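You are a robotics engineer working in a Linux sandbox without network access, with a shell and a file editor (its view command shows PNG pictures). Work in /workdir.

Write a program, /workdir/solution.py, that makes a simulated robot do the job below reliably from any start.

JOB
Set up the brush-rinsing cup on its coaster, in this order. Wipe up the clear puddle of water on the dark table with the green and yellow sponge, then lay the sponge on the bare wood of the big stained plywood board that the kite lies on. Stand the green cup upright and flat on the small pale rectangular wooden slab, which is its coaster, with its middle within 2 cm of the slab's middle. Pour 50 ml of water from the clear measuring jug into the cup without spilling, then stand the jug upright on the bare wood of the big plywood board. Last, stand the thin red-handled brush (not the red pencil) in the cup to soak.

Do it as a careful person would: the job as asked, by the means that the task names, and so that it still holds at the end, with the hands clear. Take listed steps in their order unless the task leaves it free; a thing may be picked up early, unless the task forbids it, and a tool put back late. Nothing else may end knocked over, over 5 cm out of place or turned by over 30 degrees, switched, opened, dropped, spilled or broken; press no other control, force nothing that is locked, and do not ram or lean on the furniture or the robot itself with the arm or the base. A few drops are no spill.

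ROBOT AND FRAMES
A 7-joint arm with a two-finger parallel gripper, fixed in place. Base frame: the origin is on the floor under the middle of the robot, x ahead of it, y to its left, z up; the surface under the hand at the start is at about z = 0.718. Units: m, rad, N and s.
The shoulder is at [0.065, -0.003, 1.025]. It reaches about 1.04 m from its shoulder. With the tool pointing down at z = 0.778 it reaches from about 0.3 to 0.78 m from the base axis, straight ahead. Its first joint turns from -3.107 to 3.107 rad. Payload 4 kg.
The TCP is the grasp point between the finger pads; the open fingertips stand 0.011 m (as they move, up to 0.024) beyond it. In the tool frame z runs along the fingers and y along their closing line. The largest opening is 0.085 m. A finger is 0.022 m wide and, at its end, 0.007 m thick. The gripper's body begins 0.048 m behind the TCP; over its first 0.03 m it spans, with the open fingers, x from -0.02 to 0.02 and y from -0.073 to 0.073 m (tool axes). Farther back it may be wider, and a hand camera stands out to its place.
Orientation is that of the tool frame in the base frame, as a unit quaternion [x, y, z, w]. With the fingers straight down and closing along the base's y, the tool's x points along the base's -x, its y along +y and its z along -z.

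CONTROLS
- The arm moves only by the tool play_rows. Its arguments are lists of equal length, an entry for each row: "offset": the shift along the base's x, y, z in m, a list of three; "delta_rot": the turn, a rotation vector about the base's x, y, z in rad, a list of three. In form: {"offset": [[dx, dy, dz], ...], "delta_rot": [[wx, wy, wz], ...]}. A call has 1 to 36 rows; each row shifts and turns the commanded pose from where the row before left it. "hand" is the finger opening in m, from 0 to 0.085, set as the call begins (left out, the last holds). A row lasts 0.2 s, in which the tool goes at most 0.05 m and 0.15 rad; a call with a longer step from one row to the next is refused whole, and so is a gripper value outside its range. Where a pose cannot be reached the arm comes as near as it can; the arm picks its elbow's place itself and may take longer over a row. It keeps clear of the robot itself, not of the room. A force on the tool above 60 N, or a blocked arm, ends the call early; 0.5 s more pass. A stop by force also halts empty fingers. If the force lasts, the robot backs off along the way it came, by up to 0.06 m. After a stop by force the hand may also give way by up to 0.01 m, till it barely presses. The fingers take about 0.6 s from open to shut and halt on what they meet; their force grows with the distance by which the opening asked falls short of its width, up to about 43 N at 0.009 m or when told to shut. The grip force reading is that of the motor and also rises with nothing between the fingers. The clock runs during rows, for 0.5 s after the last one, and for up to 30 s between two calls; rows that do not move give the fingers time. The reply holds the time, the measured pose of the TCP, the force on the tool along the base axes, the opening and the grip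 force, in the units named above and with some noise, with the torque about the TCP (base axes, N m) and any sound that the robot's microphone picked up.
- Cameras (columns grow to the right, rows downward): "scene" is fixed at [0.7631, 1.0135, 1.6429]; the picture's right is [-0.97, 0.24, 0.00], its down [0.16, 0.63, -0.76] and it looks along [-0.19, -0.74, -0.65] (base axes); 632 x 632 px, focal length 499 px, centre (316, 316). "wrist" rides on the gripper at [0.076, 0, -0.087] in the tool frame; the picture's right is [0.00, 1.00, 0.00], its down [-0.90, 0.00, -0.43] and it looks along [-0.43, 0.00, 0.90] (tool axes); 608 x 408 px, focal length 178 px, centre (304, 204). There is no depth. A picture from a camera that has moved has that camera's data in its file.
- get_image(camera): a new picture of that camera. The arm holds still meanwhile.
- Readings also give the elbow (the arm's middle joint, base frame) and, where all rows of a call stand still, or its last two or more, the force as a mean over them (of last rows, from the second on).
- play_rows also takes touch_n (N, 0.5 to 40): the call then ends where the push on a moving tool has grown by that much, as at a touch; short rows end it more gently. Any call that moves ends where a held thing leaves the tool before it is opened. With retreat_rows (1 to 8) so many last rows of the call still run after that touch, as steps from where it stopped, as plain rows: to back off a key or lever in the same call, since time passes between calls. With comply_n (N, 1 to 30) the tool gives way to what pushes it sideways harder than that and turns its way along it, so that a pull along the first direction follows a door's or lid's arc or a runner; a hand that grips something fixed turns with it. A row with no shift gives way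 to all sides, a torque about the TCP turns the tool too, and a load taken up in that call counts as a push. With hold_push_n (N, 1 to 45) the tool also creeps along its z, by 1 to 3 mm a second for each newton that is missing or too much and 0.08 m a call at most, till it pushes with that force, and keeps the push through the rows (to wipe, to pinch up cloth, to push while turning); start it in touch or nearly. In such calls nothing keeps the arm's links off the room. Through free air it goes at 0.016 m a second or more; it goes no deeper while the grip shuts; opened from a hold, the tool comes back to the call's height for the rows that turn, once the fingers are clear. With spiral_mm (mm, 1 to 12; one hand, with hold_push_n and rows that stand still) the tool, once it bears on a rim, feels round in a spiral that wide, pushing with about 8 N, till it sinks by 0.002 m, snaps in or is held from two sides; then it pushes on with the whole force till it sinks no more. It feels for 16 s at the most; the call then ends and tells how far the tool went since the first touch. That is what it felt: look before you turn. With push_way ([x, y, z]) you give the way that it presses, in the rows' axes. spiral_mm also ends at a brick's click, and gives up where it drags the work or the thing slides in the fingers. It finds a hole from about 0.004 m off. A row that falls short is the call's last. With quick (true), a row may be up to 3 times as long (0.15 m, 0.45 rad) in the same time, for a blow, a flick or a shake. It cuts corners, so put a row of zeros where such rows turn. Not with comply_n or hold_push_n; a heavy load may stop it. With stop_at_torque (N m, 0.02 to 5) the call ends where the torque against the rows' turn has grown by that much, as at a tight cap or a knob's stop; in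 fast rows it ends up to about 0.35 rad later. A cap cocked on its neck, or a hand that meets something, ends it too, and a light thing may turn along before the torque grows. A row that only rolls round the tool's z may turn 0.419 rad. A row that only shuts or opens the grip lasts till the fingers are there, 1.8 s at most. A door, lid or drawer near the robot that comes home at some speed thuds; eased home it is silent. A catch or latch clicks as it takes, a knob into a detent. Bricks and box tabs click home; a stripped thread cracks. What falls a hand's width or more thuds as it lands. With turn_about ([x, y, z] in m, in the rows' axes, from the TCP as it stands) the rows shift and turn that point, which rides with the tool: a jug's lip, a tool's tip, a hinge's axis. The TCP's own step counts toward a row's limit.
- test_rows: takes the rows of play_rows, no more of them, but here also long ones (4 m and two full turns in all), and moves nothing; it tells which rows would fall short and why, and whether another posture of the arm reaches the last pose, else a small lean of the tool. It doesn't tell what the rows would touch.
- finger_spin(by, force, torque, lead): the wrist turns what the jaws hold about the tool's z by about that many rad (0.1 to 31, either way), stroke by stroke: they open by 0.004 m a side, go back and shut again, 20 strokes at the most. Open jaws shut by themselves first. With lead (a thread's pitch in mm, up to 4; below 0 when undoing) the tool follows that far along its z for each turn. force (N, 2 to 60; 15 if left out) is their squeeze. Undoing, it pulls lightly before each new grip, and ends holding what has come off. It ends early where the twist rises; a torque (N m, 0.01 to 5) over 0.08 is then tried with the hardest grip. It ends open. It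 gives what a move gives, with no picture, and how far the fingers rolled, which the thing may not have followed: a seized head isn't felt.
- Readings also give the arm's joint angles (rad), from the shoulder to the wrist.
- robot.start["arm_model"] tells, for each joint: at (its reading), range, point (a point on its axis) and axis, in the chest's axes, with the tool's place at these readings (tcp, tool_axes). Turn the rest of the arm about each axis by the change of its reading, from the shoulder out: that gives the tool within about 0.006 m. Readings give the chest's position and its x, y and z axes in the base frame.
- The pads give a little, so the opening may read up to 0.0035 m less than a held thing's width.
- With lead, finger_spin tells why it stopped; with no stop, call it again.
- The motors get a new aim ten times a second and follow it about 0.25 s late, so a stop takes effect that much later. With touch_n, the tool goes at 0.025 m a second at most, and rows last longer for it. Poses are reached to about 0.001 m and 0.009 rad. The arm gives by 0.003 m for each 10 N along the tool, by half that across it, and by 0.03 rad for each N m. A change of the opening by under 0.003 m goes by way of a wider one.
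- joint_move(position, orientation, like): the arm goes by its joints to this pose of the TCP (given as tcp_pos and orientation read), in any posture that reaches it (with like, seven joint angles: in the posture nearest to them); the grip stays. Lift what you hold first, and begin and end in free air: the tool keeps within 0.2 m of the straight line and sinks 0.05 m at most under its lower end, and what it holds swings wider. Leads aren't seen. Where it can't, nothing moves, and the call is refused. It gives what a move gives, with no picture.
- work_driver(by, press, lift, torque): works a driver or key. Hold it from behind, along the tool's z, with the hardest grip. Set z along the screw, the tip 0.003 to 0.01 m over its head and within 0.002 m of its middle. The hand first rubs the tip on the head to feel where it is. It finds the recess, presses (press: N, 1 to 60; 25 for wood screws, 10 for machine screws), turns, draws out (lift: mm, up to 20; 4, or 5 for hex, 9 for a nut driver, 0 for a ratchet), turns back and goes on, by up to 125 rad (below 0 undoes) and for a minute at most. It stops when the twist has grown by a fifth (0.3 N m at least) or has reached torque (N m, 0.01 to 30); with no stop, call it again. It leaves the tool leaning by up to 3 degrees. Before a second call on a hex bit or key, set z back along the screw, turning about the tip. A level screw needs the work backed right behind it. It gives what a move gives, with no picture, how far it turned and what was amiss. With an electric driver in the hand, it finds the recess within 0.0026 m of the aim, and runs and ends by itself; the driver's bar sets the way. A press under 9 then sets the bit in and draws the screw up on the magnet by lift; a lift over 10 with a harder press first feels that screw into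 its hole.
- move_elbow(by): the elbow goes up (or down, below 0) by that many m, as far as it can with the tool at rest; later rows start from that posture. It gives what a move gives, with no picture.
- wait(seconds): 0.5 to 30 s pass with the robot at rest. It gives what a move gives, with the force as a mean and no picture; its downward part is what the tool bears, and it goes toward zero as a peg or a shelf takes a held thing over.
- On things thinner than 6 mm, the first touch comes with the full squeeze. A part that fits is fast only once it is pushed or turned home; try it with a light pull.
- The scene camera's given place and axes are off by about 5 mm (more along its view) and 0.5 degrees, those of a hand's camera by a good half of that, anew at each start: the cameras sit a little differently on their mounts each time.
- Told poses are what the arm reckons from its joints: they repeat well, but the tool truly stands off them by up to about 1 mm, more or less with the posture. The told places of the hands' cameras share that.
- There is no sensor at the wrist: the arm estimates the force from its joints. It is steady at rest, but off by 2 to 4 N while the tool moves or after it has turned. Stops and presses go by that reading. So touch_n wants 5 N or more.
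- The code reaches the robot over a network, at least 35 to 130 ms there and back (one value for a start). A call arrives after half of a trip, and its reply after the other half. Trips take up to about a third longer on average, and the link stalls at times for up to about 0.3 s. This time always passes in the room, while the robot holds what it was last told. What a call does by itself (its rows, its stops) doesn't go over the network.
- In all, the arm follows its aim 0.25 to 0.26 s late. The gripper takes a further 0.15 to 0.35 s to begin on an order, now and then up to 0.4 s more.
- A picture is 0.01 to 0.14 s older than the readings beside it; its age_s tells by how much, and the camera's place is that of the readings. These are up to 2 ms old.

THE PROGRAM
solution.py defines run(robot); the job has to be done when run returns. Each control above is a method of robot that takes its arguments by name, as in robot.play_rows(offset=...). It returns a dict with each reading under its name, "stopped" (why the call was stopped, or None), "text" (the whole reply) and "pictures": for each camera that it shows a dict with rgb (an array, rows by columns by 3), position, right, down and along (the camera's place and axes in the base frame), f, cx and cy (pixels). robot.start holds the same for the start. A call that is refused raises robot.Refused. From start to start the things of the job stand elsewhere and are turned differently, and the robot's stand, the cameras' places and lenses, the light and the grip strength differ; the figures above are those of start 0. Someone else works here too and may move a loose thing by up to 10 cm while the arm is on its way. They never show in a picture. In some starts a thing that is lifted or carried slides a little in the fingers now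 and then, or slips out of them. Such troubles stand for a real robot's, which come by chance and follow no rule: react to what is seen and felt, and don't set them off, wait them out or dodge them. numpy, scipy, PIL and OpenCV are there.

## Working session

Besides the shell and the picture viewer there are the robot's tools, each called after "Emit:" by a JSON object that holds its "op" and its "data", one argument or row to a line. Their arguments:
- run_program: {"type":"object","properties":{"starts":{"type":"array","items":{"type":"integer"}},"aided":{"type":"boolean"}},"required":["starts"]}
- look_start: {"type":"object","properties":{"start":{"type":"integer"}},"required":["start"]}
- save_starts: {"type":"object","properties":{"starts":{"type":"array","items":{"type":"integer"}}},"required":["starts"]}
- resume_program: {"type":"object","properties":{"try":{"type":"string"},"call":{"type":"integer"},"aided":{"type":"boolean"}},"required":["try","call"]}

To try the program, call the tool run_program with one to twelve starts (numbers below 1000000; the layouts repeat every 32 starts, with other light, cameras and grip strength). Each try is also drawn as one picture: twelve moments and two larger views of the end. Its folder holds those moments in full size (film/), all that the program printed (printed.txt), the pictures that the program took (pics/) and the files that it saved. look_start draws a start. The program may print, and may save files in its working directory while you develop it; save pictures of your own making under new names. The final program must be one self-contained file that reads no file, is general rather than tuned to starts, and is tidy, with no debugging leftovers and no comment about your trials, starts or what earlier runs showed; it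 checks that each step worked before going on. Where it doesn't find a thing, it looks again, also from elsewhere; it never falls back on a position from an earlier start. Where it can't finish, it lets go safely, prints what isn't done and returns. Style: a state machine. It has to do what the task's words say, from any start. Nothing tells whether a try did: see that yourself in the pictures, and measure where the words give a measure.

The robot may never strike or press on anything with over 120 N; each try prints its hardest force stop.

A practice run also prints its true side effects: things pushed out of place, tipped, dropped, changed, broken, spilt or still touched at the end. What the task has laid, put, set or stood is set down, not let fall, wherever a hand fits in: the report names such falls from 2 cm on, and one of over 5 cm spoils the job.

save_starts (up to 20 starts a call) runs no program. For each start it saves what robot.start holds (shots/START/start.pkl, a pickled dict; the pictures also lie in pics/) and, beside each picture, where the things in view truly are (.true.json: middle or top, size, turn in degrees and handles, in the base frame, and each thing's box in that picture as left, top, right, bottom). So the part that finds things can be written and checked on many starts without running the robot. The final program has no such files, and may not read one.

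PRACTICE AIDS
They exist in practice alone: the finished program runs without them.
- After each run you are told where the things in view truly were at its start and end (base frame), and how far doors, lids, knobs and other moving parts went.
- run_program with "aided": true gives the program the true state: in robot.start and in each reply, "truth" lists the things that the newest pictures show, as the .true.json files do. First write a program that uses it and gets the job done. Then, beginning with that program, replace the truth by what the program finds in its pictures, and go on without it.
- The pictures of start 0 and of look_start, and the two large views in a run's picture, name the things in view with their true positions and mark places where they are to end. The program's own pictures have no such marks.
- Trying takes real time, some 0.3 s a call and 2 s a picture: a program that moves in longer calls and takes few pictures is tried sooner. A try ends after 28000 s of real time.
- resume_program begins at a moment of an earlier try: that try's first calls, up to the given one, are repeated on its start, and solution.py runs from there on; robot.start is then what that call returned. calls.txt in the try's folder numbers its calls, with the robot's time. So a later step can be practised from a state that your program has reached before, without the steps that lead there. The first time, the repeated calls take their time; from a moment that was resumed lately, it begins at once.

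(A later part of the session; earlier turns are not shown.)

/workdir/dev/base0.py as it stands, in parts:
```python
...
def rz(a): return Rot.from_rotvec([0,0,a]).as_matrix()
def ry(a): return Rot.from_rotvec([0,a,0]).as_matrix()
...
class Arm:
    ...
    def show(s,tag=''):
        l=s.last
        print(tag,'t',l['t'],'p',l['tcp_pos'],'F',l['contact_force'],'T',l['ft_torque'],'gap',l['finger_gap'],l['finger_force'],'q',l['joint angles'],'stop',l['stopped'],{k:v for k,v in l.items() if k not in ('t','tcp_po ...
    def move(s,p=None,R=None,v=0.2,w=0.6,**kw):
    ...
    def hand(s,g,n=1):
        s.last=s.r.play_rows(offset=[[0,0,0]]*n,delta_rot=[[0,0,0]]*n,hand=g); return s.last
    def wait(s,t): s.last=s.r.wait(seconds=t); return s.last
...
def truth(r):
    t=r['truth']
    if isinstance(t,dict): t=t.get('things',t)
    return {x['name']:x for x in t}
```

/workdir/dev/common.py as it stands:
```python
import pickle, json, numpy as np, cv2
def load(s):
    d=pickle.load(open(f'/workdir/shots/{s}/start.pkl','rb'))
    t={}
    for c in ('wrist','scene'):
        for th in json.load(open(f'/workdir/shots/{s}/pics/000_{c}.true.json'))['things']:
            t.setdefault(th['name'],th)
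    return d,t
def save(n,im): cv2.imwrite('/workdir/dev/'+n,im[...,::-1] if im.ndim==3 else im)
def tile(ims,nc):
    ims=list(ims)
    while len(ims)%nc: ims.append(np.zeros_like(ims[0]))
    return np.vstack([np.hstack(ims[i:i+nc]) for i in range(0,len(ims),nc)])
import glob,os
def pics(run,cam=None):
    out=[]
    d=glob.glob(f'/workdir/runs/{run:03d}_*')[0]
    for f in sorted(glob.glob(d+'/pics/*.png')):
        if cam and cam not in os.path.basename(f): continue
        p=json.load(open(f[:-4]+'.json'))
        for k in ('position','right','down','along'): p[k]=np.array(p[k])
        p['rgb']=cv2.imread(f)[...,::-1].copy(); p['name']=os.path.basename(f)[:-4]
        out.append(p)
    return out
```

View /workdir/dev/a.png

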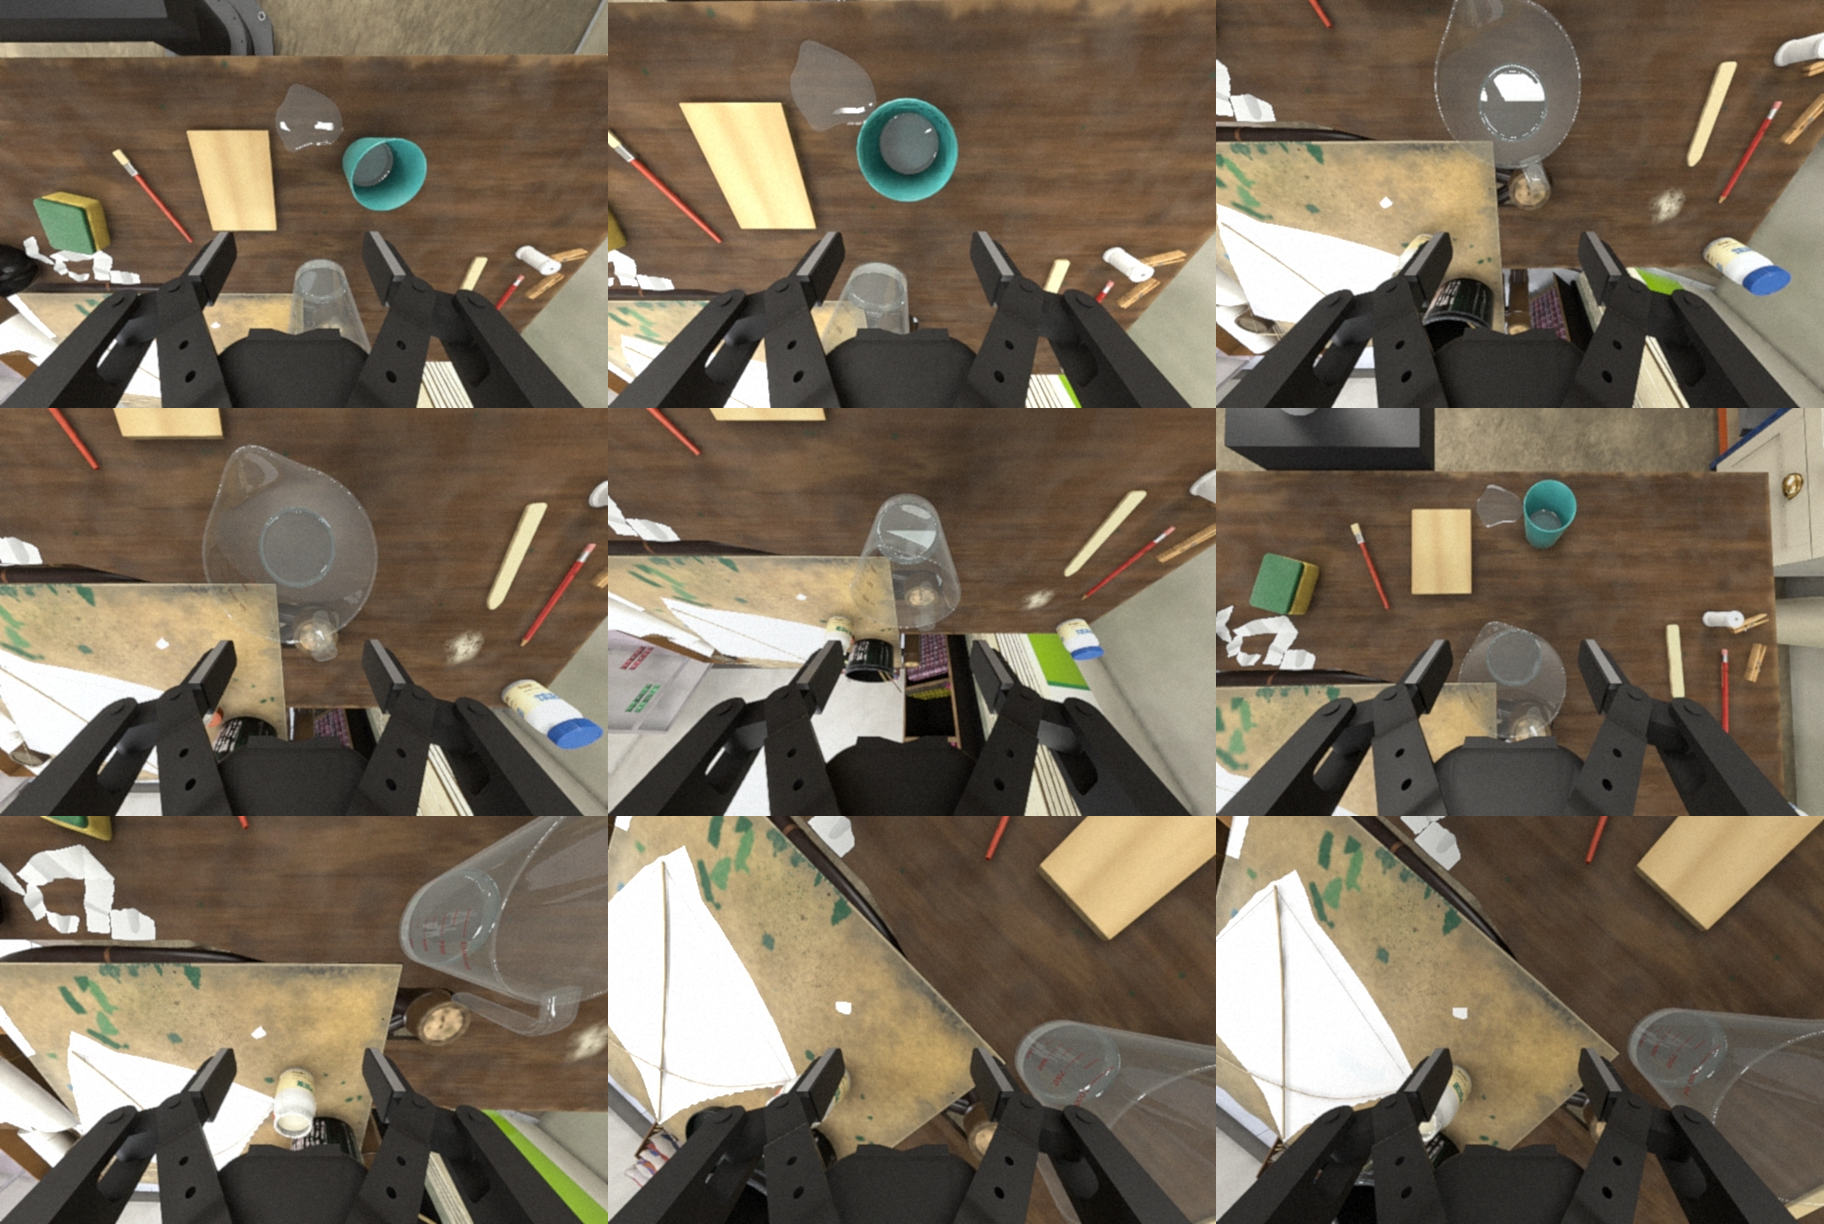

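```bash
cd /workdir && cat > dev/kin0.py <<'E'
def unit(v):
    v=np.asarray(v,float); return v/np.linalg.norm(v)
def rot(axis,a):
    x,y,z=axis; K=np.array([[0,-z,y],[z,0,-x],[-y,x,0.]])
    return np.eye(3)+np.sin(a)*K+(1-np.cos(a))*K@K
class Kin:
    def __init__(s,start):
        m=start['arm_model']; o=np.array(start['chest position'])
        s.at=np.array(m['at']); s.lo,s.hi=np.array(m['range']).T
        s.pt=np.array(m['point'])+o; s.ax=np.array([unit(a) for a in m['axis']])
        s.tcp=np.array(m['tcp'])+o; s.R0=np.array(m['tool_axes']).T
    def fk(s,q):
        R=np.eye(3); t=np.zeros(3); P=[];A=[]
        for i in range(7):
            P.append(R@s.pt[i]+t); A.append(R@s.ax[i])
            R=R@rot(s.ax[i],q[i]-s.at[i]); t=P[-1]-R@s.pt[i]
        return R@s.tcp+t,R@s.R0,np.array(P),np.array(A)
    def seed(s,p,R):
        w=p-0.31*R[:,2]-s.pt[0]; az=np.arctan2(w[1],w[0])
        q=np.array([az,.6,0,1.4,0,1.1,0.])
        M=s.fk(q)[1].T@R
        q[6]=np.clip(-np.arctan2(M[1,0]-M[0,1],M[0,0]+M[1,1]),-2.9,2.9)
        return q
    def ik(s,p,R,q=None,margin=0.08):
        q=s.seed(p,R) if q is None else np.array(q,float)
        for it in range(60):
            pp,RR,P,A=s.fk(q)
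            e=np.r_[p-pp,0.3*Rot.from_matrix(R@RR.T).as_rotvec()]
            if np.linalg.norm(e)<3e-4: return q
            J=np.vstack([np.cross(A,pp-P).T,0.3*A.T])
            free=np.ones(7)
            for k in range(2):
                Jf=J*free
                dq=Jf.T@np.linalg.solve(Jf@Jf.T+1e-4*np.eye(6),e)
                dq*=min(1,0.3/np.abs(dq).max())
                stuck=((q<=s.lo+margin)&(dq<0))|((q>=s.hi-margin)&(dq>0))
                if not stuck.any(): break
                free[stuck]=0
            q=np.clip(q+dq,s.lo+margin,s.hi-margin)
        return None
def tool(yaw,lean=0.):
    "camera side (tool x) towards yaw; lean>0 points the fingers towards yaw"
    return rz(yaw)@np.diag([1.,-1,-1])@ry(lean)
CAM=np.array([0.076,0,-0.087])
E
cat dev/base0.py dev/kin0.py > solution.py; cat >> solution.py <<'E'
def run(robot):
    a=Arm(robot); k=Kin(robot.start)
    T=truth(robot.start)
    j=np.array(T['measuring jug']['centre']); c=np.array(T['rinse cup']['centre'])
    def go(p,R):
        p=np.array(p,float)
        hi=np.array([p[0],p[1],max(p[2],0.98)])
        q=k.ik(hi,R)
        if q is None or k.ik(p,R,q) is None: print('no ik',p); return False
        if a.p[2]<0.97: a.move([*a.p[:2],0.98])
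        try:
            a.last=robot.joint_move(position=list(hi),orientation=list(Rot.from_matrix(R).as_quat()),like=list(q))
        except robot.Refused as e:
            print('refused',e); return False
        print(np.round(q,2)); a.show('jm')
        a.move(p,R); a.wait(0.5)
        robot.get_image(camera='wrist'); return True
    go([0.33,-0.1,1.0],tool(0,0.2)); go([0.33,0.2,1.0],tool(0,0.2)); go([0.33,0.45,1.0],tool(0,0.2)); go([0.55,0.1,1.0],tool(1.57,0.2)); go([0.55,0.2,1.0],tool(-1.57,0.2))
    for yaw,lean,dist in [(0,0,0.2),(0,0.6,0.22),(0.8,0.6,0.22),(1.57,0.6,0.22),(2.4,0.6,0.22),(3.0,0.4,0.22),(-0.7,0.5,0.22),(-0.09,1.1,0.2),(2.2,1.0,0.23)]:
        R=tool(yaw,lean); cam=j+[0,0,0.02]-dist*tool(yaw,lean-0.05)[:,2]
        go(cam-R@CAM,R)
    for yaw,lean,dist in [(0,0,0.2),(0.8,0.5,0.17),(1.57,0.6,0.17),(2.4,0.6,0.17),(0,0.5,0.17),(1.3,1.1,0.17),(2.3,1.1,0.17)]:
        R=tool(yaw,lean); cam=c+[0,0,0.02]-dist*tool(yaw,lean-0.1)[:,2]
        go(cam-R@CAM,R)
    go([0.5,0.25,0.76],tool(0)); a.hand(0.0); a.show(); robot.get_image(camera='wrist')
    a.move([0.5,0.25,0.72],v=0.01,touch_n=6); a.show('touch'); print(a.last['text'])
    a.last=robot.play_rows(offset=[[0,0,-0.003]],delta_rot=[[0,0,0]]); a.show()
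    for i in range(3): a.last=robot.play_rows(offset=[[0,0,0]],delta_rot=[[0,0,0]]); a.show()
    for i in range(3): a.last=robot.play_rows(offset=[[0,0,0.001]],delta_rot=[[0,0,0]]); a.show()
    for g in (0.02,0.04,0.06,0.085):
        a.move([0.5,0.25,0.755]); a.hand(g); robot.get_image(camera='wrist'); a.move([0.5,0.25,0.72],v=0.01,touch_n=6); a.show('touch')
    a.move([0.5,0.25,0.9])
E
```

```text
(no output)
```

Emit:
{"op": "run_program", "data": {
  "starts": [1],
  "aided": true
}}

```text
start 1: the program ran to its end; ended at 233 s after 116 calls; force stops 0; side effects: none; picture: runs/004_start1/film.png
truly, at the start (base frame, m): sponge middle [0.413, -0.164, 0.734]; plywood work board top [0.91, -0.08, 0.72], turned -90.0 degrees; rinse cup middle [0.32, 0.35, 0.761], turned -90.0 degrees; dye sample board middle [0.35, 0.15, 0.722], turned -90.0 degrees; measuring jug middle [0.379, 0.492, 0.79], turned -95.0 degrees; glue brush middle [0.489, 0.051, 0.721], turned 16.0 degrees
truly, at the end (base frame, m): sponge middle [0.413, -0.164, 0.734]; plywood work board top [0.91, -0.08, 0.72], turned -90.0 degrees; rinse cup middle [0.32, 0.35, 0.761], turned -90.0 degrees; dye sample board middle [0.35, 0.15, 0.722], turned -90.0 degrees; measuring jug middle [0.379, 0.492, 0.79], turned -95.0 degrees; glue brush middle [0.489, 0.051, 0.721], turned 16.0 degrees; paper scrap middle [0.713, 0.033, 0.721], its own corners [[0.7, 0.037, 0.72], [0.715, 0.02, 0.72], [0.724, 0.026, 0.72], [0.712, 0.047, 0.72]], 100% lying open; glue jar middle [0.818, 0.096, 0.766], turned -58.0 degrees; bamboo paper folder middle [0.57, 0.595, 0.721], turned 3.0 degrees; paper offcut middle [0.552, -0.12, 0.719], its own corners [[0.532, -0.107, 0.723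], [0.535, -0.144, 0.719], [0.567, -0.155, 0.718], [0.568, -0.096, 0.718]], 100% lying open; paper offcut middle [0.522, -0.153, 0.719], its own corners [[0.5, -0.123, 0.718], [0.469, -0.146, 0.718], [0.558, -0.186, 0.718], [0.555, -0.153, 0.718]], 100% lying open; thread spool middle [0.485, 0.67, 0.739], turned -90.0 degrees
498, 0.7419] F [-1.7, -1.9, 2.4] T [0.21, -0.38, 0.08] gap 0.0 23.8 q [0.517, 0.85, 0.005, 1.648, -0.007, 0.641, -0.504] stop None {"joints allow a turn about the tool's z of": [3.316, -4.363]}
 t 210.7 p [0.5003, 0.2498, 0.7419] F [-0.9, -1.7, 0.3] T [0.26, -0.39, 0.1] gap 0.0 24.3 q [0.517, 0.848, 0.007, 1.648, -0.007, 0.641, -0.506] stop None {"joints allow a turn about the tool's z of": [3.316, -4.363]}
touch t 215.3 p [0.5002, 0.2502, 0.7422] F [1.7, -1.1, 0.3] T [0.47, 0.27, -0.02] gap 0.0201 0.2 q [0.518, 0.85, 0.007, 1.646, -0.009, 0.644, -0.506] stop stopped in row 10: the force on the tool changed by as much as was asked; the commanded pose now lies on the row's line, as far along as the tool got {"joints allow a turn about the tool's z of": [3.316, -4.363], 'stopped in row 10': "the force on the tool changed by as much as was asked; the commanded pose now lies on the row's line, as far along as the tool got"}
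touch t 220.1 p [0.4996, 0.2503, 0.7406] F [0.3, -2.6, -0.3] T [0.37, 0.35, 0.18] gap 0.0401 0.1 q [0.52, 0.852, 0.007, 1.648, -0.009, 0.639, -0.506] stop stopped in row 11: the force on the tool changed by as much as was asked; the commanded pose now lies on the row's line, as far along as the tool got {"joints allow a turn about the tool's z of": [3.316, -4.538], 'stopped in row 11': "the force on the tool changed by as much as was asked; the commanded pose now lies on the row's line, as far along as the tool got"}
touch t 224.9 p [0.4998, 0.2497, 0.7369] F [1.6, -0.7, 2.1] T [0.36, 0.24, -0.03] gap 0.0598 0.6 q [0.52, 0.859, 0.009, 1.649, -0.01, 0.63, -0.504] stop stopped in row 11: the force on the tool changed by as much as was asked; the commanded pose now lies on the row's line, as far along as the tool got {"joints allow a turn about the tool's z of": [3.316, -4.538], 'stopped in row 11': "the force on the tool changed by as much as was asked; the commanded pose now lies on the row's line, as far along as the tool got"}
touch t 230.6 p [0.5002, 0.2505, 0.7289] F [-0.4, 0.2, 1.4] T [-0.21, 0.02, 0.07] gap 0.0853 0.5 q [0.522, 0.874, 0.01, 1.649, -0.01, 0.614, -0.504] stop stopped in row 15: the force on the tool changed by as much as was asked; the commanded pose now lies on the row's line, as far along as the tool got {"joints allow a turn about the tool's z of": [3.316, -4.538], 'stopped in row 15': "the force on the tool changed by as much as was asked; the commanded pose now lies on the row's line, as far along as the tool got"}
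```

```bash
cd /workdir/dev && sed 's/{"joints.*//; s/T \[[^]]*\]//' ../runs/004_start1/printed.txt | cut -c1-190 | (head -16; echo; tail -26); python3 -c "
from common import *
P=pics(4,'wrist'); print(len(P))
save('a.png',tile([p['rgb'] for p in P[6:21]],3))"
```

```text
[-0.51 -0.12 -0.05  2.15 -0.12  0.94  0.52]
jm t 5.2 p [0.3298, -0.1, 1.0003] F [2.5, -1.3, 7.2]  gap 0.0853 0.0 q [-0.44, -0.12, 0.012, 2.15, -0.106, 0.935, 0.508] stop None {}
[ 0.8   0.02  0.04  2.02  0.17  0.96 -0.85]
jm t 11.8 p [0.3301, 0.2001, 1.0] F [1.5, -1.0, 6.6]  gap 0.0853 0.2 q [0.703, 0.021, -0.056, 2.018, 0.166, 0.962, -0.84] stop None {}
[ 1.19  0.48  0.08  1.39  0.15  1.18 -1.17]
jm t 16.2 p [0.3302, 0.4503, 0.9997] F [3.3, -2.7, 6.4]  gap 0.0853 0.0 q [1.176, 0.485, 0.068, 1.389, 0.161, 1.187, -1.168] stop None {}
[ 0.02  0.48 -0.09  1.4  -0.17  1.25  1.52]
jm t 26.5 p [0.5496, 0.1004, 0.9996] F [3.1, -0.3, 5.3]  gap 0.0853 0.1 q [-0.009, 0.48, -0.141, 1.405, -0.138, 1.241, 1.494] stop None {}
[ 0.53  0.63  0.08  1.14  0.14  1.46 -2.05]
jm t 39.4 p [0.55, 0.2002, 0.9996] F [1.9, -1.3, 4.4]  gap 0.0853 0.1 q [0.541, 0.627, 0.105, 1.143, 0.117, 1.463, -2.039] stop None {}
[ 1.1   0.63  0.    1.18 -0.    1.33 -1.09]
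jm t 44.8 p [0.3131, 0.4922, 0.9803] F [3.5, -1.4, 6.4]  gap 0.0853 0.0 q [1.084, 0.632, -0.016, 1.178, 0.007, 1.332, -1.1] stop None {}
[ 1.72  0.54  0.28  1.54  0.52  1.08 -1.73]
jm t 50.4 p [0.2509, 0.4917, 0.9801] F [3.7, -2.4, 5.2]  gap 0.0853 0.1 q [1.712, 0.543, 0.278, 1.536, 0.518, 1.079, -1.728] stop None {}
[ 1.43  0.13  0.27  2.16  0.55  0.34 -0.85]
jm t 57.1 p [0.2895, 0.3997, 0.9805] F [2.7, 0.1, 5.7]  gap 0.0853 0.0 q [1.37, 0.133, 0.201, 2.15, 0.56, 0.347, -0.862] stop None {}

25
```

View /workdir/dev/a.png

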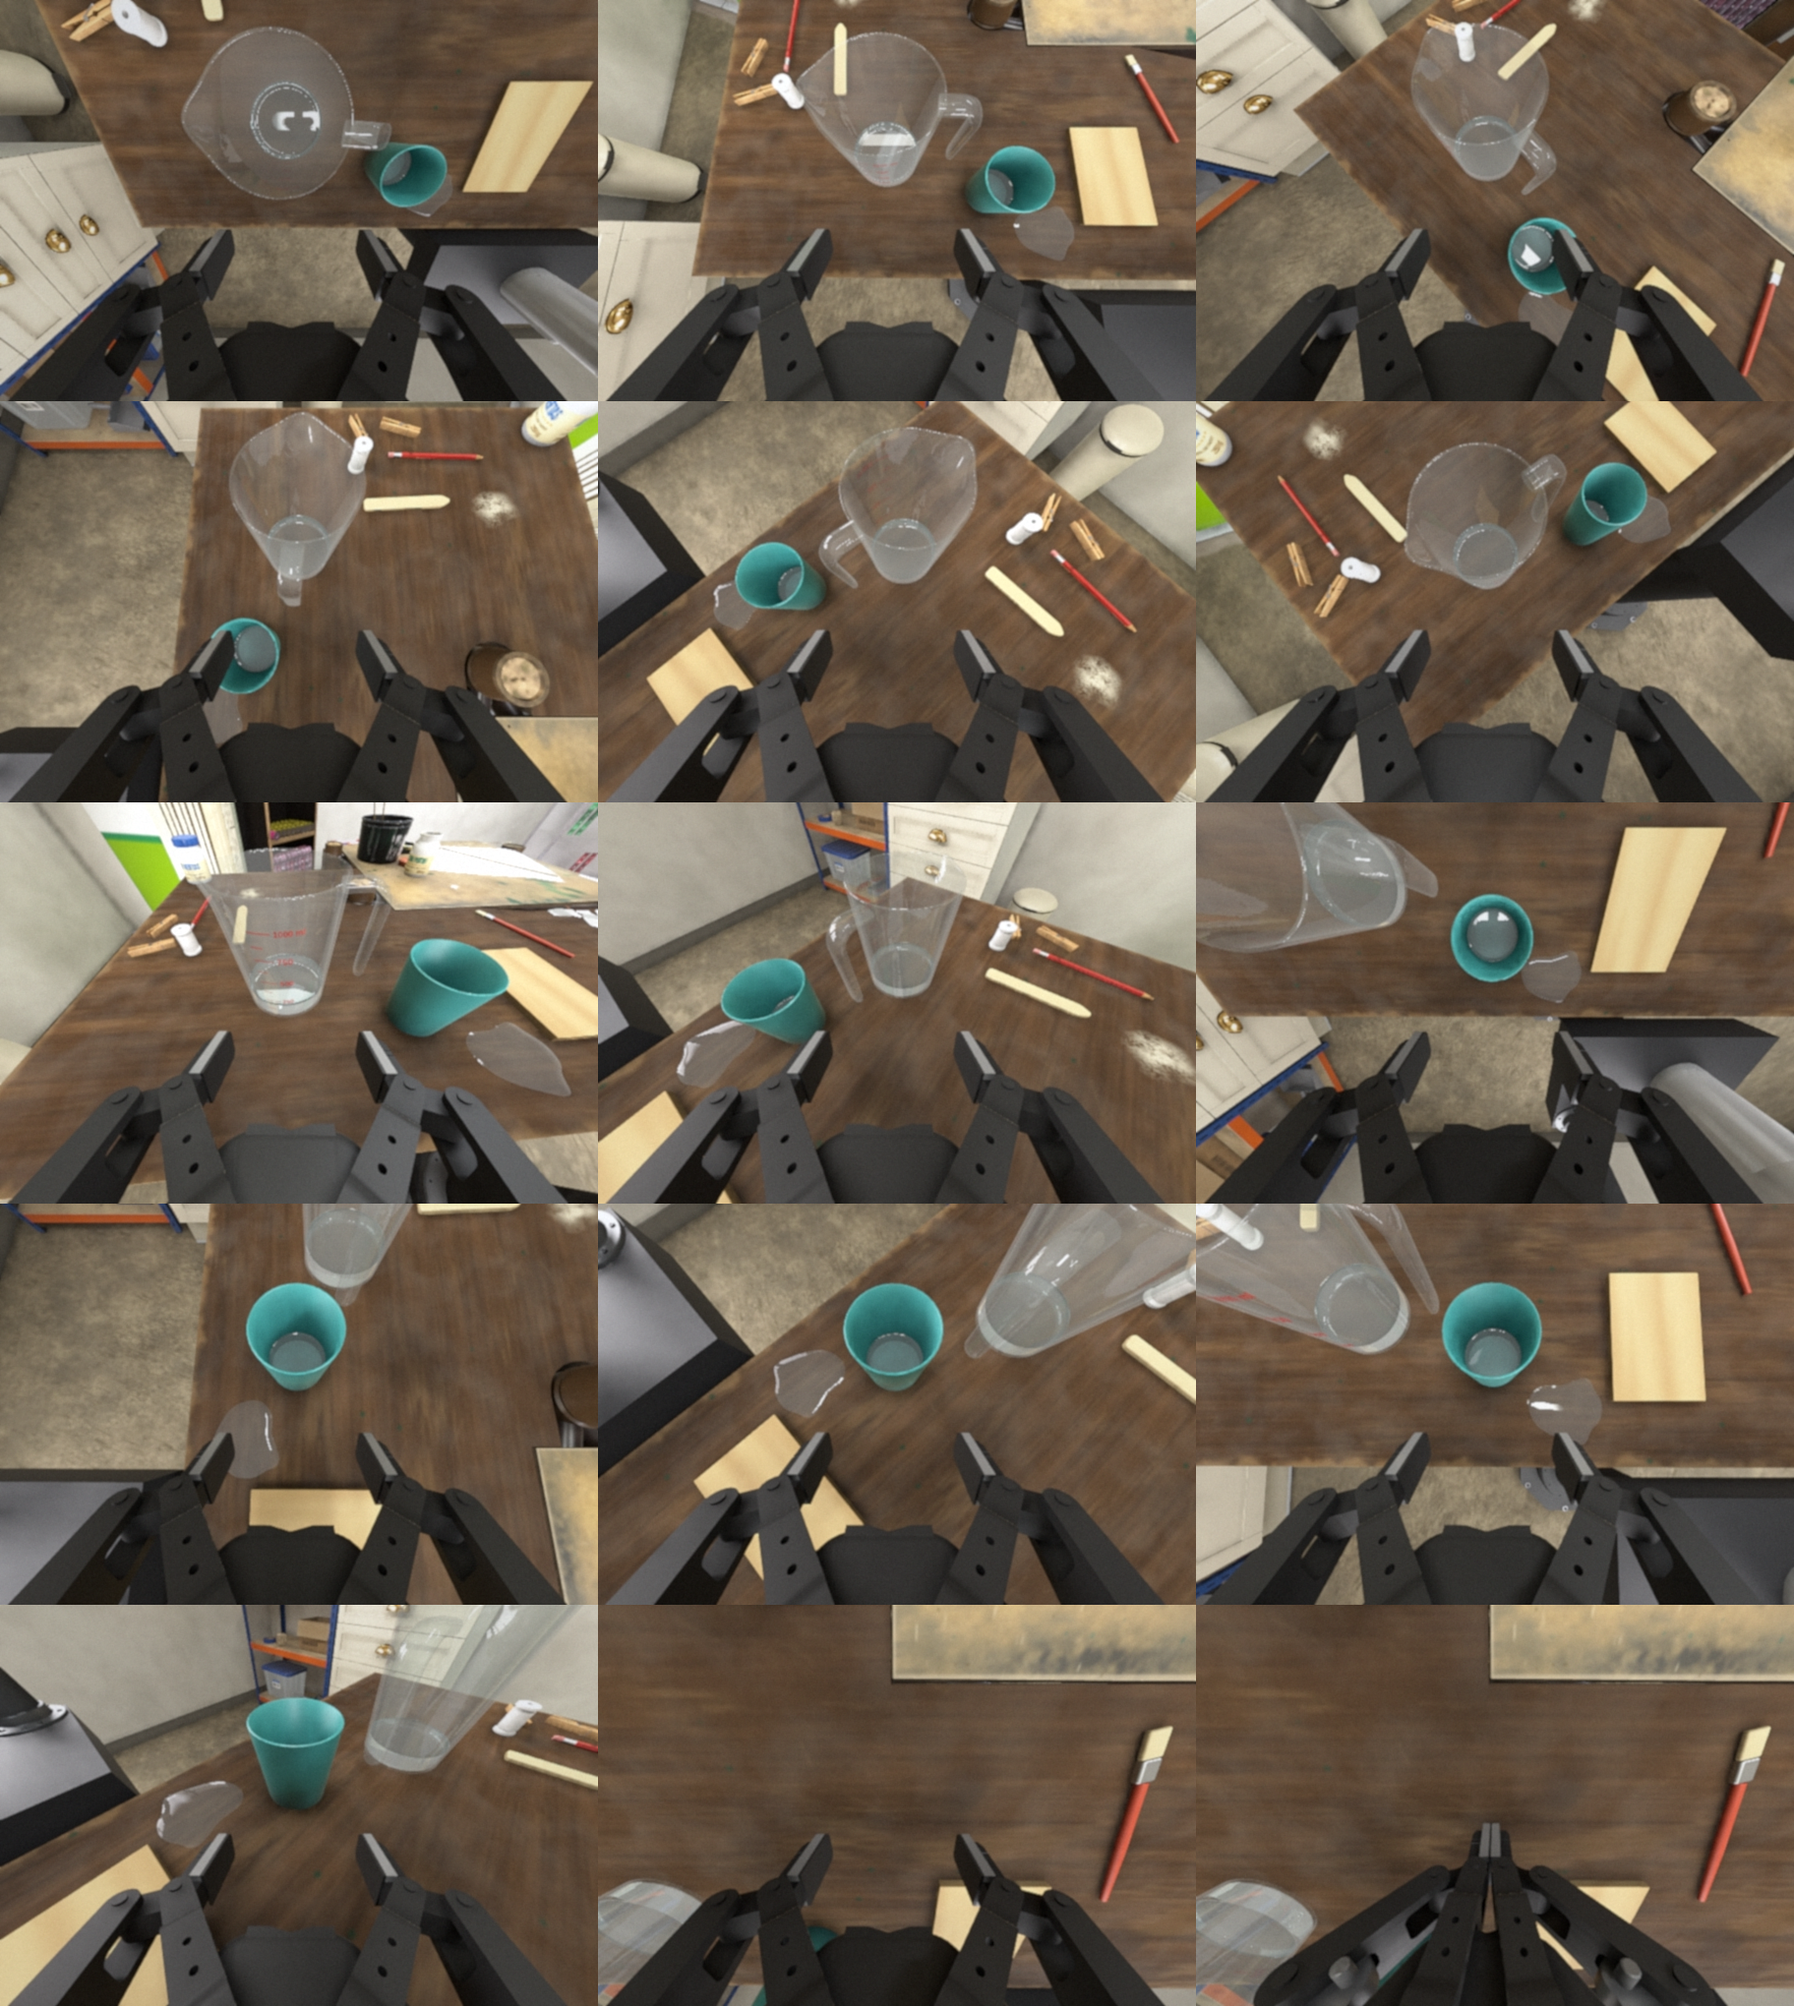

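```bash
cd /workdir/dev && sed 's/{"joints.*//; s/T \[[^]]*\]//; s/q \[[^]]*\]//' ../runs/004_start1/printed.txt | cut -c1-150 | tail -26; grep -n -i "refus\|no ik" ../runs/004_start1/printed.txt
mkdir -p parts; cat > parts/10_geometry.py <<'E'

# ---------------------------------------------------------------- geometry

def unit(v):
    v = np.asarray(v, float)
    return v / np.linalg.norm(v, axis=-1, keepdims=True)


def turn(vector):
    return Rotation.from_rotvec(vector).as_matrix()


def turn_between(start, end):
    return Rotation.from_matrix(end @ start.T).as_rotvec()


def wrap(angle):
    return (angle + np.pi) % (2 * np.pi) - np.pi


def heading(angle):
    return np.array([np.cos(angle), np.sin(angle), 0.0])


def bearing(v):
    return float(np.arctan2(v[1], v[0]))


def at_height(p, z):
    return np.array([p[0], p[1], z], float)


def apart(a, b):
    return float(np.hypot(a[0] - b[0], a[1] - b[1]))


def tool_axes(yaw, lean=0.0):
    """Fingers down with the camera's side toward yaw; lean points the fingers toward yaw."""
    return turn(yaw * UP) @ np.diag([1.0, -1.0, -1.0]) @ turn([0, lean, 0])


def circle(radius, z, count=72):
    a = np.linspace(0, 2 * np.pi, count, endpoint=False)
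    return np.c_[radius * np.cos(a), radius * np.sin(a), np.full(count, z)]


class Pose:
    """A rigid placement: origin p, and axes as the columns of R."""

    def __init__(self, p, R=None):
        self.p = np.array(p, float)
        self.R = np.eye(3) if R is None else np.array(R, float)

    def __matmul__(self, other):
        return Pose(self.p + self.R @ other.p, self.R @ other.R)

    def __call__(self, points):
        return np.asarray(points, float) @ self.R.T + self.p

    def inverse(self):
        return Pose(-self.R.T @ self.p, self.R.T)

    def shifted(self, by):
        return Pose(self.p + by, self.R)

    def raised_to(self, z):
        return Pose(at_height(self.p, z), self.R)

    def nudged(self, step):
        """Shifted and turned by six small numbers, in its own axes."""
        return self @ Pose(step[:3], turn(step[3:]))

    def toward(self, other, share):
        return Pose(self.p + share * (other.p - self.p),
                    turn(share * turn_between(self.R, other.R)) @ self.R)

    def gap_to(self, other):
        return np.linalg.norm(other.p - self.p), np.linalg.norm(turn_between(self.R, other.R))

    @property
    def yaw(self):
        return bearing(self.R[:, 0])

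    @property
    def tilt(self):
        return float(np.arccos(np.clip(self.R[2, 2], -1, 1)))


def standing(p, z, yaw=0.0):
    return Pose(at_height(p, z), turn(yaw * UP))

E
cat > parts/00_head.py <<'E'
"""Wipes up the puddle and sets up the brush-rinsing cup on its coaster."""

import cv2
import numpy as np
from scipy import ndimage, optimize
from scipy.spatial.transform import Rotation

UP = np.array([0.0, 0.0, 1.0])
TABLE_Z = 0.718

E
cat > parts/20_camera.py <<'E'

# ---------------------------------------------------------------- pictures

class Grid:
    """A level raster in the base frame; rows run along x, columns along y."""

    def __init__(self, low, high, step):
        self.low, self.step = np.array(low[:2], float), step
        self.x, self.y = np.meshgrid(np.arange(low[0], high[0], step),
                                     np.arange(low[1], high[1], step), indexing="ij")

    @classmethod
    def around(cls, p, half, step):
        return cls(np.asarray(p[:2]) - half, np.asarray(p[:2]) + half, step)

    def points(self, z):
        return np.dstack([self.x, self.y, np.full_like(self.x, z)])

    def places(self, mask):
        return np.c_[self.x[mask], self.y[mask]]

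    def distance_to(self, p):
        return np.hypot(self.x - p[0], self.y - p[1])

    def read(self, layer, points, outside=0.0):
        cells = (np.asarray(points)[..., :2] - self.low) / self.step
        return ndimage.map_coordinates(layer.astype(np.float32), np.moveaxis(cells, -1, 0),
                                       order=1, cval=outside)


def sample(image, uv):
    uv = np.asarray(uv, np.float32)
    flat = uv.reshape(-1, uv.shape[-2], 2)
    out = cv2.remap(image, flat, None, cv2.INTER_LINEAR, borderMode=cv2.BORDER_CONSTANT)
    return out.reshape(uv.shape[:-1] + image.shape[2:])


def blur(image, sigma):
    return cv2.GaussianBlur(image.astype(np.float32), (0, 0), sigma)


def disc(radius):
    size = 2 * int(round(radius)) + 1
    return cv2.getStructuringElement(cv2.MORPH_ELLIPSE, (size, size))


def morph(mask, operation, radius):
    return cv2.morphologyEx(mask.astype(np.uint8), operation, disc(radius)) > 0


def blobs(mask, least):
    labels, count = ndimage.label(mask)
    sizes = np.bincount(labels.ravel())
    return [labels == i for i in np.argsort(-sizes) if i and sizes[i] >= least]


class View:
    """One picture with the place of its camera."""

    def __init__(self, picture, mount=None, gap=None):
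        self.rgb = np.asarray(picture["rgb"], np.float32)
        axes = np.c_[picture["right"], picture["down"], picture["along"]]
        self.told = Pose(picture["position"], Rotation.from_matrix(axes).as_matrix())
        self.pose = self.told if mount is None else self.told.nudged(mount)
        self.f = float(picture["f"])
        self.centre = np.array([picture["cx"], picture["cy"]]) - 0.5
        self.open = np.zeros(self.rgb.shape[:2], np.float32)
        self.open[2:-2, 2:-2] = 1
        if gap is not None:
            self.hide_fingers(gap)

    def hide_fingers(self, gap):
        share = np.clip(gap / WIDEST, 0, 1)
        outline = share * FINGER_OUTLINE_OPEN + (1 - share) * FINGER_OUTLINE_SHUT
        for side in (-1, 1):
            corners = outline * [side, 1] * self.f + self.centre
            cv2.fillPoly(self.open, [np.round(corners).astype(np.int32)], 0)

    def project(self, points):
        local = (np.asarray(points, float) - self.pose.p) @ self.pose.R
        depth = local[..., 2:]
        uv = self.f * local[..., :2] / np.maximum(depth, 1e-3) + self.centre
        return np.where(depth > 1e-3, np.clip(uv, -9e3, 9e3), -9e3)

    def on_level(self, uv, z):
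        """The points at height z that these pixels show."""
        xy = (np.asarray(uv, float) - self.centre) / self.f
        rays = np.concatenate([xy, np.ones_like(xy[..., :1])], -1) @ self.pose.R.T
        return self.pose.p + rays * (z - self.pose.p[2]) / np.minimum(rays[..., 2:], -1e-6)

    def shows(self, uv):
        return sample(self.open, uv) > 0.99

    def plan(self, grid, z):
        """The picture laid onto the level z, and the cells of the grid that it covers."""
        uv = self.project(grid.points(z))
        return sample(self.rgb, uv), self.shows(uv)


def table_matches(first, second, grid):
    """Pixel pairs that show the same spot of the table, each with how firmly it is fixed."""
    half, search = 16, 10
    layers, covered = [], True
    for view in (first, second):
        rgb, seen = view.plan(grid, TABLE_Z)
        grey = np.log(rgb.mean(-1) + 20)
        layers.append(blur(grey, 1.0) - blur(grey, 5.0))
        covered = covered & seen & (grid.distance_to(view.pose.p) < 0.45)
    room = ndimage.minimum_filter(covered, 2 * (half + search) + 1, mode="constant")
    matches = []
    for i, j in 14 * np.argwhere(room[::14, ::14]):
        wide = half + search
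        patch = layers[0][i - half:i + half + 1, j - half:j + half + 1]
        score = cv2.matchTemplate(layers[1][i - wide:i + wide + 1, j - wide:j + wide + 1],
                                  patch, cv2.TM_CCOEFF_NORMED)
        a, b = np.unravel_index(score.argmax(), score.shape)
        if score[a, b] < 0.8 or min(a, b) == 0 or max(a, b) == 2 * search:
            continue
        s = score[a - 1:a + 2, b - 1:b + 2].astype(float)
        mixed = (s[0, 2] + s[2, 0] - s[0, 0] - s[2, 2]) / 4
        bend = np.array([[2 * s[1, 1] - s[0, 1] - s[2, 1], mixed],
                         [mixed, 2 * s[1, 1] - s[1, 0] - s[1, 2]]])
        if np.linalg.eigvalsh(bend)[0] < 0.01:
            continue
        peak = np.linalg.solve(bend, [(s[2, 1] - s[0, 1]) / 2, (s[1, 2] - s[1, 0]) / 2])
        spot = np.array([grid.x[i, j], grid.y[i, j], TABLE_Z])
        shift = np.r_[(peak + [a - search, b - search]) * grid.step, 0]
        matches.append((first.project(spot), second.project(spot + shift),
                        np.linalg.cholesky(bend / np.trace(bend)).T))
    return [np.array(column) for column in zip(*matches)]


def fit_mount(views):
    """How the hand camera sits on its mount: the step that makes its views of the table agree."""
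    grid = Grid(AREA_LOW, AREA_HIGH, 0.002)
    pairs = [(a, b, table_matches(a, b, grid)) for k, a in enumerate(views) for b in views[:k]]
    pairs = [pair for pair in pairs if pair[2]]

    def misfit(mount):
        for view in views:
            view.pose = view.told.nudged(mount)
        errors = [mount / MOUNT_SPREAD]
        for a, b, (uv_a, uv_b, firmness) in pairs:
            error = (a.on_level(uv_a, TABLE_Z) - b.on_level(uv_b, TABLE_Z))[:, :2]
            errors.append(np.einsum("nij,nj->ni", firmness, error).ravel() / 0.0004)
        return np.concatenate(errors)

    mount = np.zeros(6)
    for loss in ("soft_l1", "cauchy"):
        mount = optimize.least_squares(misfit, mount, loss=loss, x_scale=MOUNT_SPREAD).x
    e = misfit(mount)
    DBG("mount", np.round(mount * 1000, 2), len(e), np.median(np.abs(e)))
    return mount

E
cat > parts/05_const.py <<'E'
AREA_LOW, AREA_HIGH = (0.12, -0.52), (0.92, 0.92)
WIDEST = 0.085
MOUNT_SPREAD = np.array([0.003, 0.003, 0.004, 0.006, 0.006, 0.006])
FINGER_OUTLINE_OPEN = np.array([[0.26, 0.08], [0.50, 0.08], [0.78, 0.38], [1.15, 0.40], [1.85, 1.10], [1.85, 1.3], [0.0, 1.3], [0.0, 0.60], [0.40, 0.62], [0.26, 0.36]])
FINGER_OUTLINE_SHUT = np.array([[0.0, 0.02], [0.14, 0.02], [0.26, 0.22], [0.60, 0.33], [1.60, 1.00], [1.85, 1.3], [0.0, 1.3], [0.0, 0.60], [0.0, 0.62], [0.0, 0.36]])
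def DBG(*a): print(*a)
E
cat > build.sh <<'E'
#!/bin/bash
cd /workdir/dev; cat parts/*.py > sol.py
E
chmod +x build.sh; ./build.sh; python3 -c "
from common import *
from sol import *
import time
P=pics(4,'wrist')
for idx in ([0,1,2,3],[1,2,3,4,5],[0,1,2,3,4,5],range(6,12),range(0,18)):
    t=time.time(); m=fit_mount([View(P[i],gap=0.085) for i in idx]); print(time.time()-t)
np.save('m4.npy',m)
"
```

```text
 t 202.2 p [0.4999, 0.2499, 0.7615] F [5.0, 0.9, 7.1]  gap 0.0 24.1  stop None {'mean force': [4.96, 0.79, 7.0], "joints allow a turn about the tool's
touch t 205.4 p [0.5002, 0.2497, 0.7419] F [-2.5, -2.6, 0.3]  gap 0.0 24.0  stop stopped in row 13: the force on the tool changed by as much as was as
t: 205.4
tcp_pos: [0.5002, 0.2497, 0.7419]
orientation: [1.0, 0.001, 0.002, -0.001]
contact_force: [-2.5, -2.6, 0.3]
ft_torque: [0.37, -0.56, 0.06]
finger_gap: 0.0
finger_force: 24.0
joint angles: [0.517, 0.85, 0.005, 1.648, -0.007, 0.642, -0.506]
elbow: [0.3371, 0.1519, 1.3031]
joints allow a turn about the tool's z of: [3.316, -4.363]
chest position: [-0.0001, -0.0001, 1.0247]
chest axes: [[1.0, 0.0, 0.0], [0.0, 1.0, 0.0], [0.0, 0.0, 1.0]]
stopped in row 13: the force on the tool changed by as much as was asked; the commanded pose now lies on the row's line, as far along as the tool got
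 t 206.2 p [0.5003, 0.2498, 0.7419] F [-3.8, -3.0, 5.1]  gap 0.0 23.7  stop None 
 t 206.9 p [0.5003, 0.2498, 0.7419] F [-3.8, -2.6, 5.4]  gap 0.0 23.8  stop None {'mean force': [-3.86, -2.56, 5.31], "joints allow a turn about the t
 t 207.7 p [0.5003, 0.2498, 0.7419] F [-3.8, -2.4, 5.6]  gap 0.0 24.3  stop None {'mean force': [-3.8, -2.47, 5.48], "joints allow a turn about the to
 t 208.4 p [0.5003, 0.2498, 0.7419] F [-3.7, -2.6, 5.6]  gap 0.0 23.7  stop None {'mean force': [-3.71, -2.52, 5.63], "joints allow a turn about the t
 t 209.2 p [0.5003, 0.2498, 0.7419] F [-2.6, -2.4, 3.8]  gap 0.0 24.2  stop None 
 t 210.0 p [0.5003, 0.2498, 0.7419] F [-1.7, -1.9, 2.4]  gap 0.0 23.8  stop None 
 t 210.7 p [0.5003, 0.2498, 0.7419] F [-0.9, -1.7, 0.3]  gap 0.0 24.3  stop None 
touch t 215.3 p [0.5002, 0.2502, 0.7422] F [1.7, -1.1, 0.3]  gap 0.0201 0.2  stop stopped in row 10: the force on the tool changed by as much as was a
touch t 220.1 p [0.4996, 0.2503, 0.7406] F [0.3, -2.6, -0.3]  gap 0.0401 0.1  stop stopped in row 11: the force on the tool changed by as much as was 
touch t 224.9 p [0.4998, 0.2497, 0.7369] F [1.6, -0.7, 2.1]  gap 0.0598 0.6  stop stopped in row 11: the force on the tool changed by as much as was a
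touch t 230.6 p [0.5002, 0.2505, 0.7289] F [-0.4, 0.2, 1.4]  gap 0.0853 0.5  stop stopped in row 15: the force on the tool changed by as much as was a
21:no ik [0.48944233 0.47625683 0.9069339 ]
30:no ik [0.25646915 0.28458618 0.82479435]
37:no ik [0.29325324 0.25365542 0.76565677]
mount [ 3.34  0.11  6.22 -0.45 -2.82 -1.83] 694 1.2825745799101078
0.6327426433563232
mount [ 3.02 -0.87  0.81 -3.39 -2.81 -1.86] 1886 0.6489960267984765
0.9971156120300293
mount [ 3.02 -1.32  0.61 -4.64 -2.77 -1.94] 2114 0.7065836971030457
1.3918752670288086
mount [ 3.32  0.85  1.22 -1.38 -4.47 -1.02] 662 1.090507617348675
1.3663361072540283
mount [ 2.95 -0.38  0.92 -2.45 -2.69 -2.01] 6550 0.8786646743853722
10.899758100509644
```

```bash
cd /workdir/dev && cat > g1.py <<'E'
from common import *
from sol import *
P=pics(4,'wrist'); m=np.load('m4.npy'); V=[View(p,m,0.085) for p in P]
J=standing([0.379,0.492],TABLE_Z,np.radians(-95))
def cut(v,pose,us,vs,ax,off,gain=1.6,step=0.0004):
    u,w=np.meshgrid(np.arange(*us,step),np.arange(vs[1],vs[0],-step))
    pts=np.dstack([u,w,0*u+off]) if ax=='z' else np.dstack([u,0*u+off,w])
    im=cv2.remap(v.rgb,v.project(pose(pts)).astype(np.float32),None,cv2.INTER_CUBIC)
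    im=np.clip((im-40)*gain*1.3,0,255).astype(np.uint8)
    for a in np.arange(-0.2,0.2,0.01):
        for b in np.arange(-0.2,0.2,0.01):
            big=abs(round(a*100))%5==0 and abs(round(b*100))%5==0
            cv2.circle(im,(round((a-us[0])/step),round((vs[1]-b)/step)),2 if big else 1,(255,0,0) if abs(a)+abs(b)<1e-6 else (255,255,0),-1)
    return im
if __name__=='__main__':
  save('a.png',tile([cut(V[6],J,(-.1,.11),(-.085,.085),'z',0.145),cut(V[7],J,(-.1,.11),(-.085,.085),'z',0.145),cut(V[9],J,(-.1,.11),(-.085,.085),'z',0.145),
  cut(V[12],J,(-.1,.11),(-.01,.16),'y',0),cut(V[7],J,(-.1,.11),(-.01,.16),'y',0),cut(V[13],J,(-.1,.11),(-.01,.16),'y',0)],3))
E
python3 g1.py
```

```text
(no output)
```

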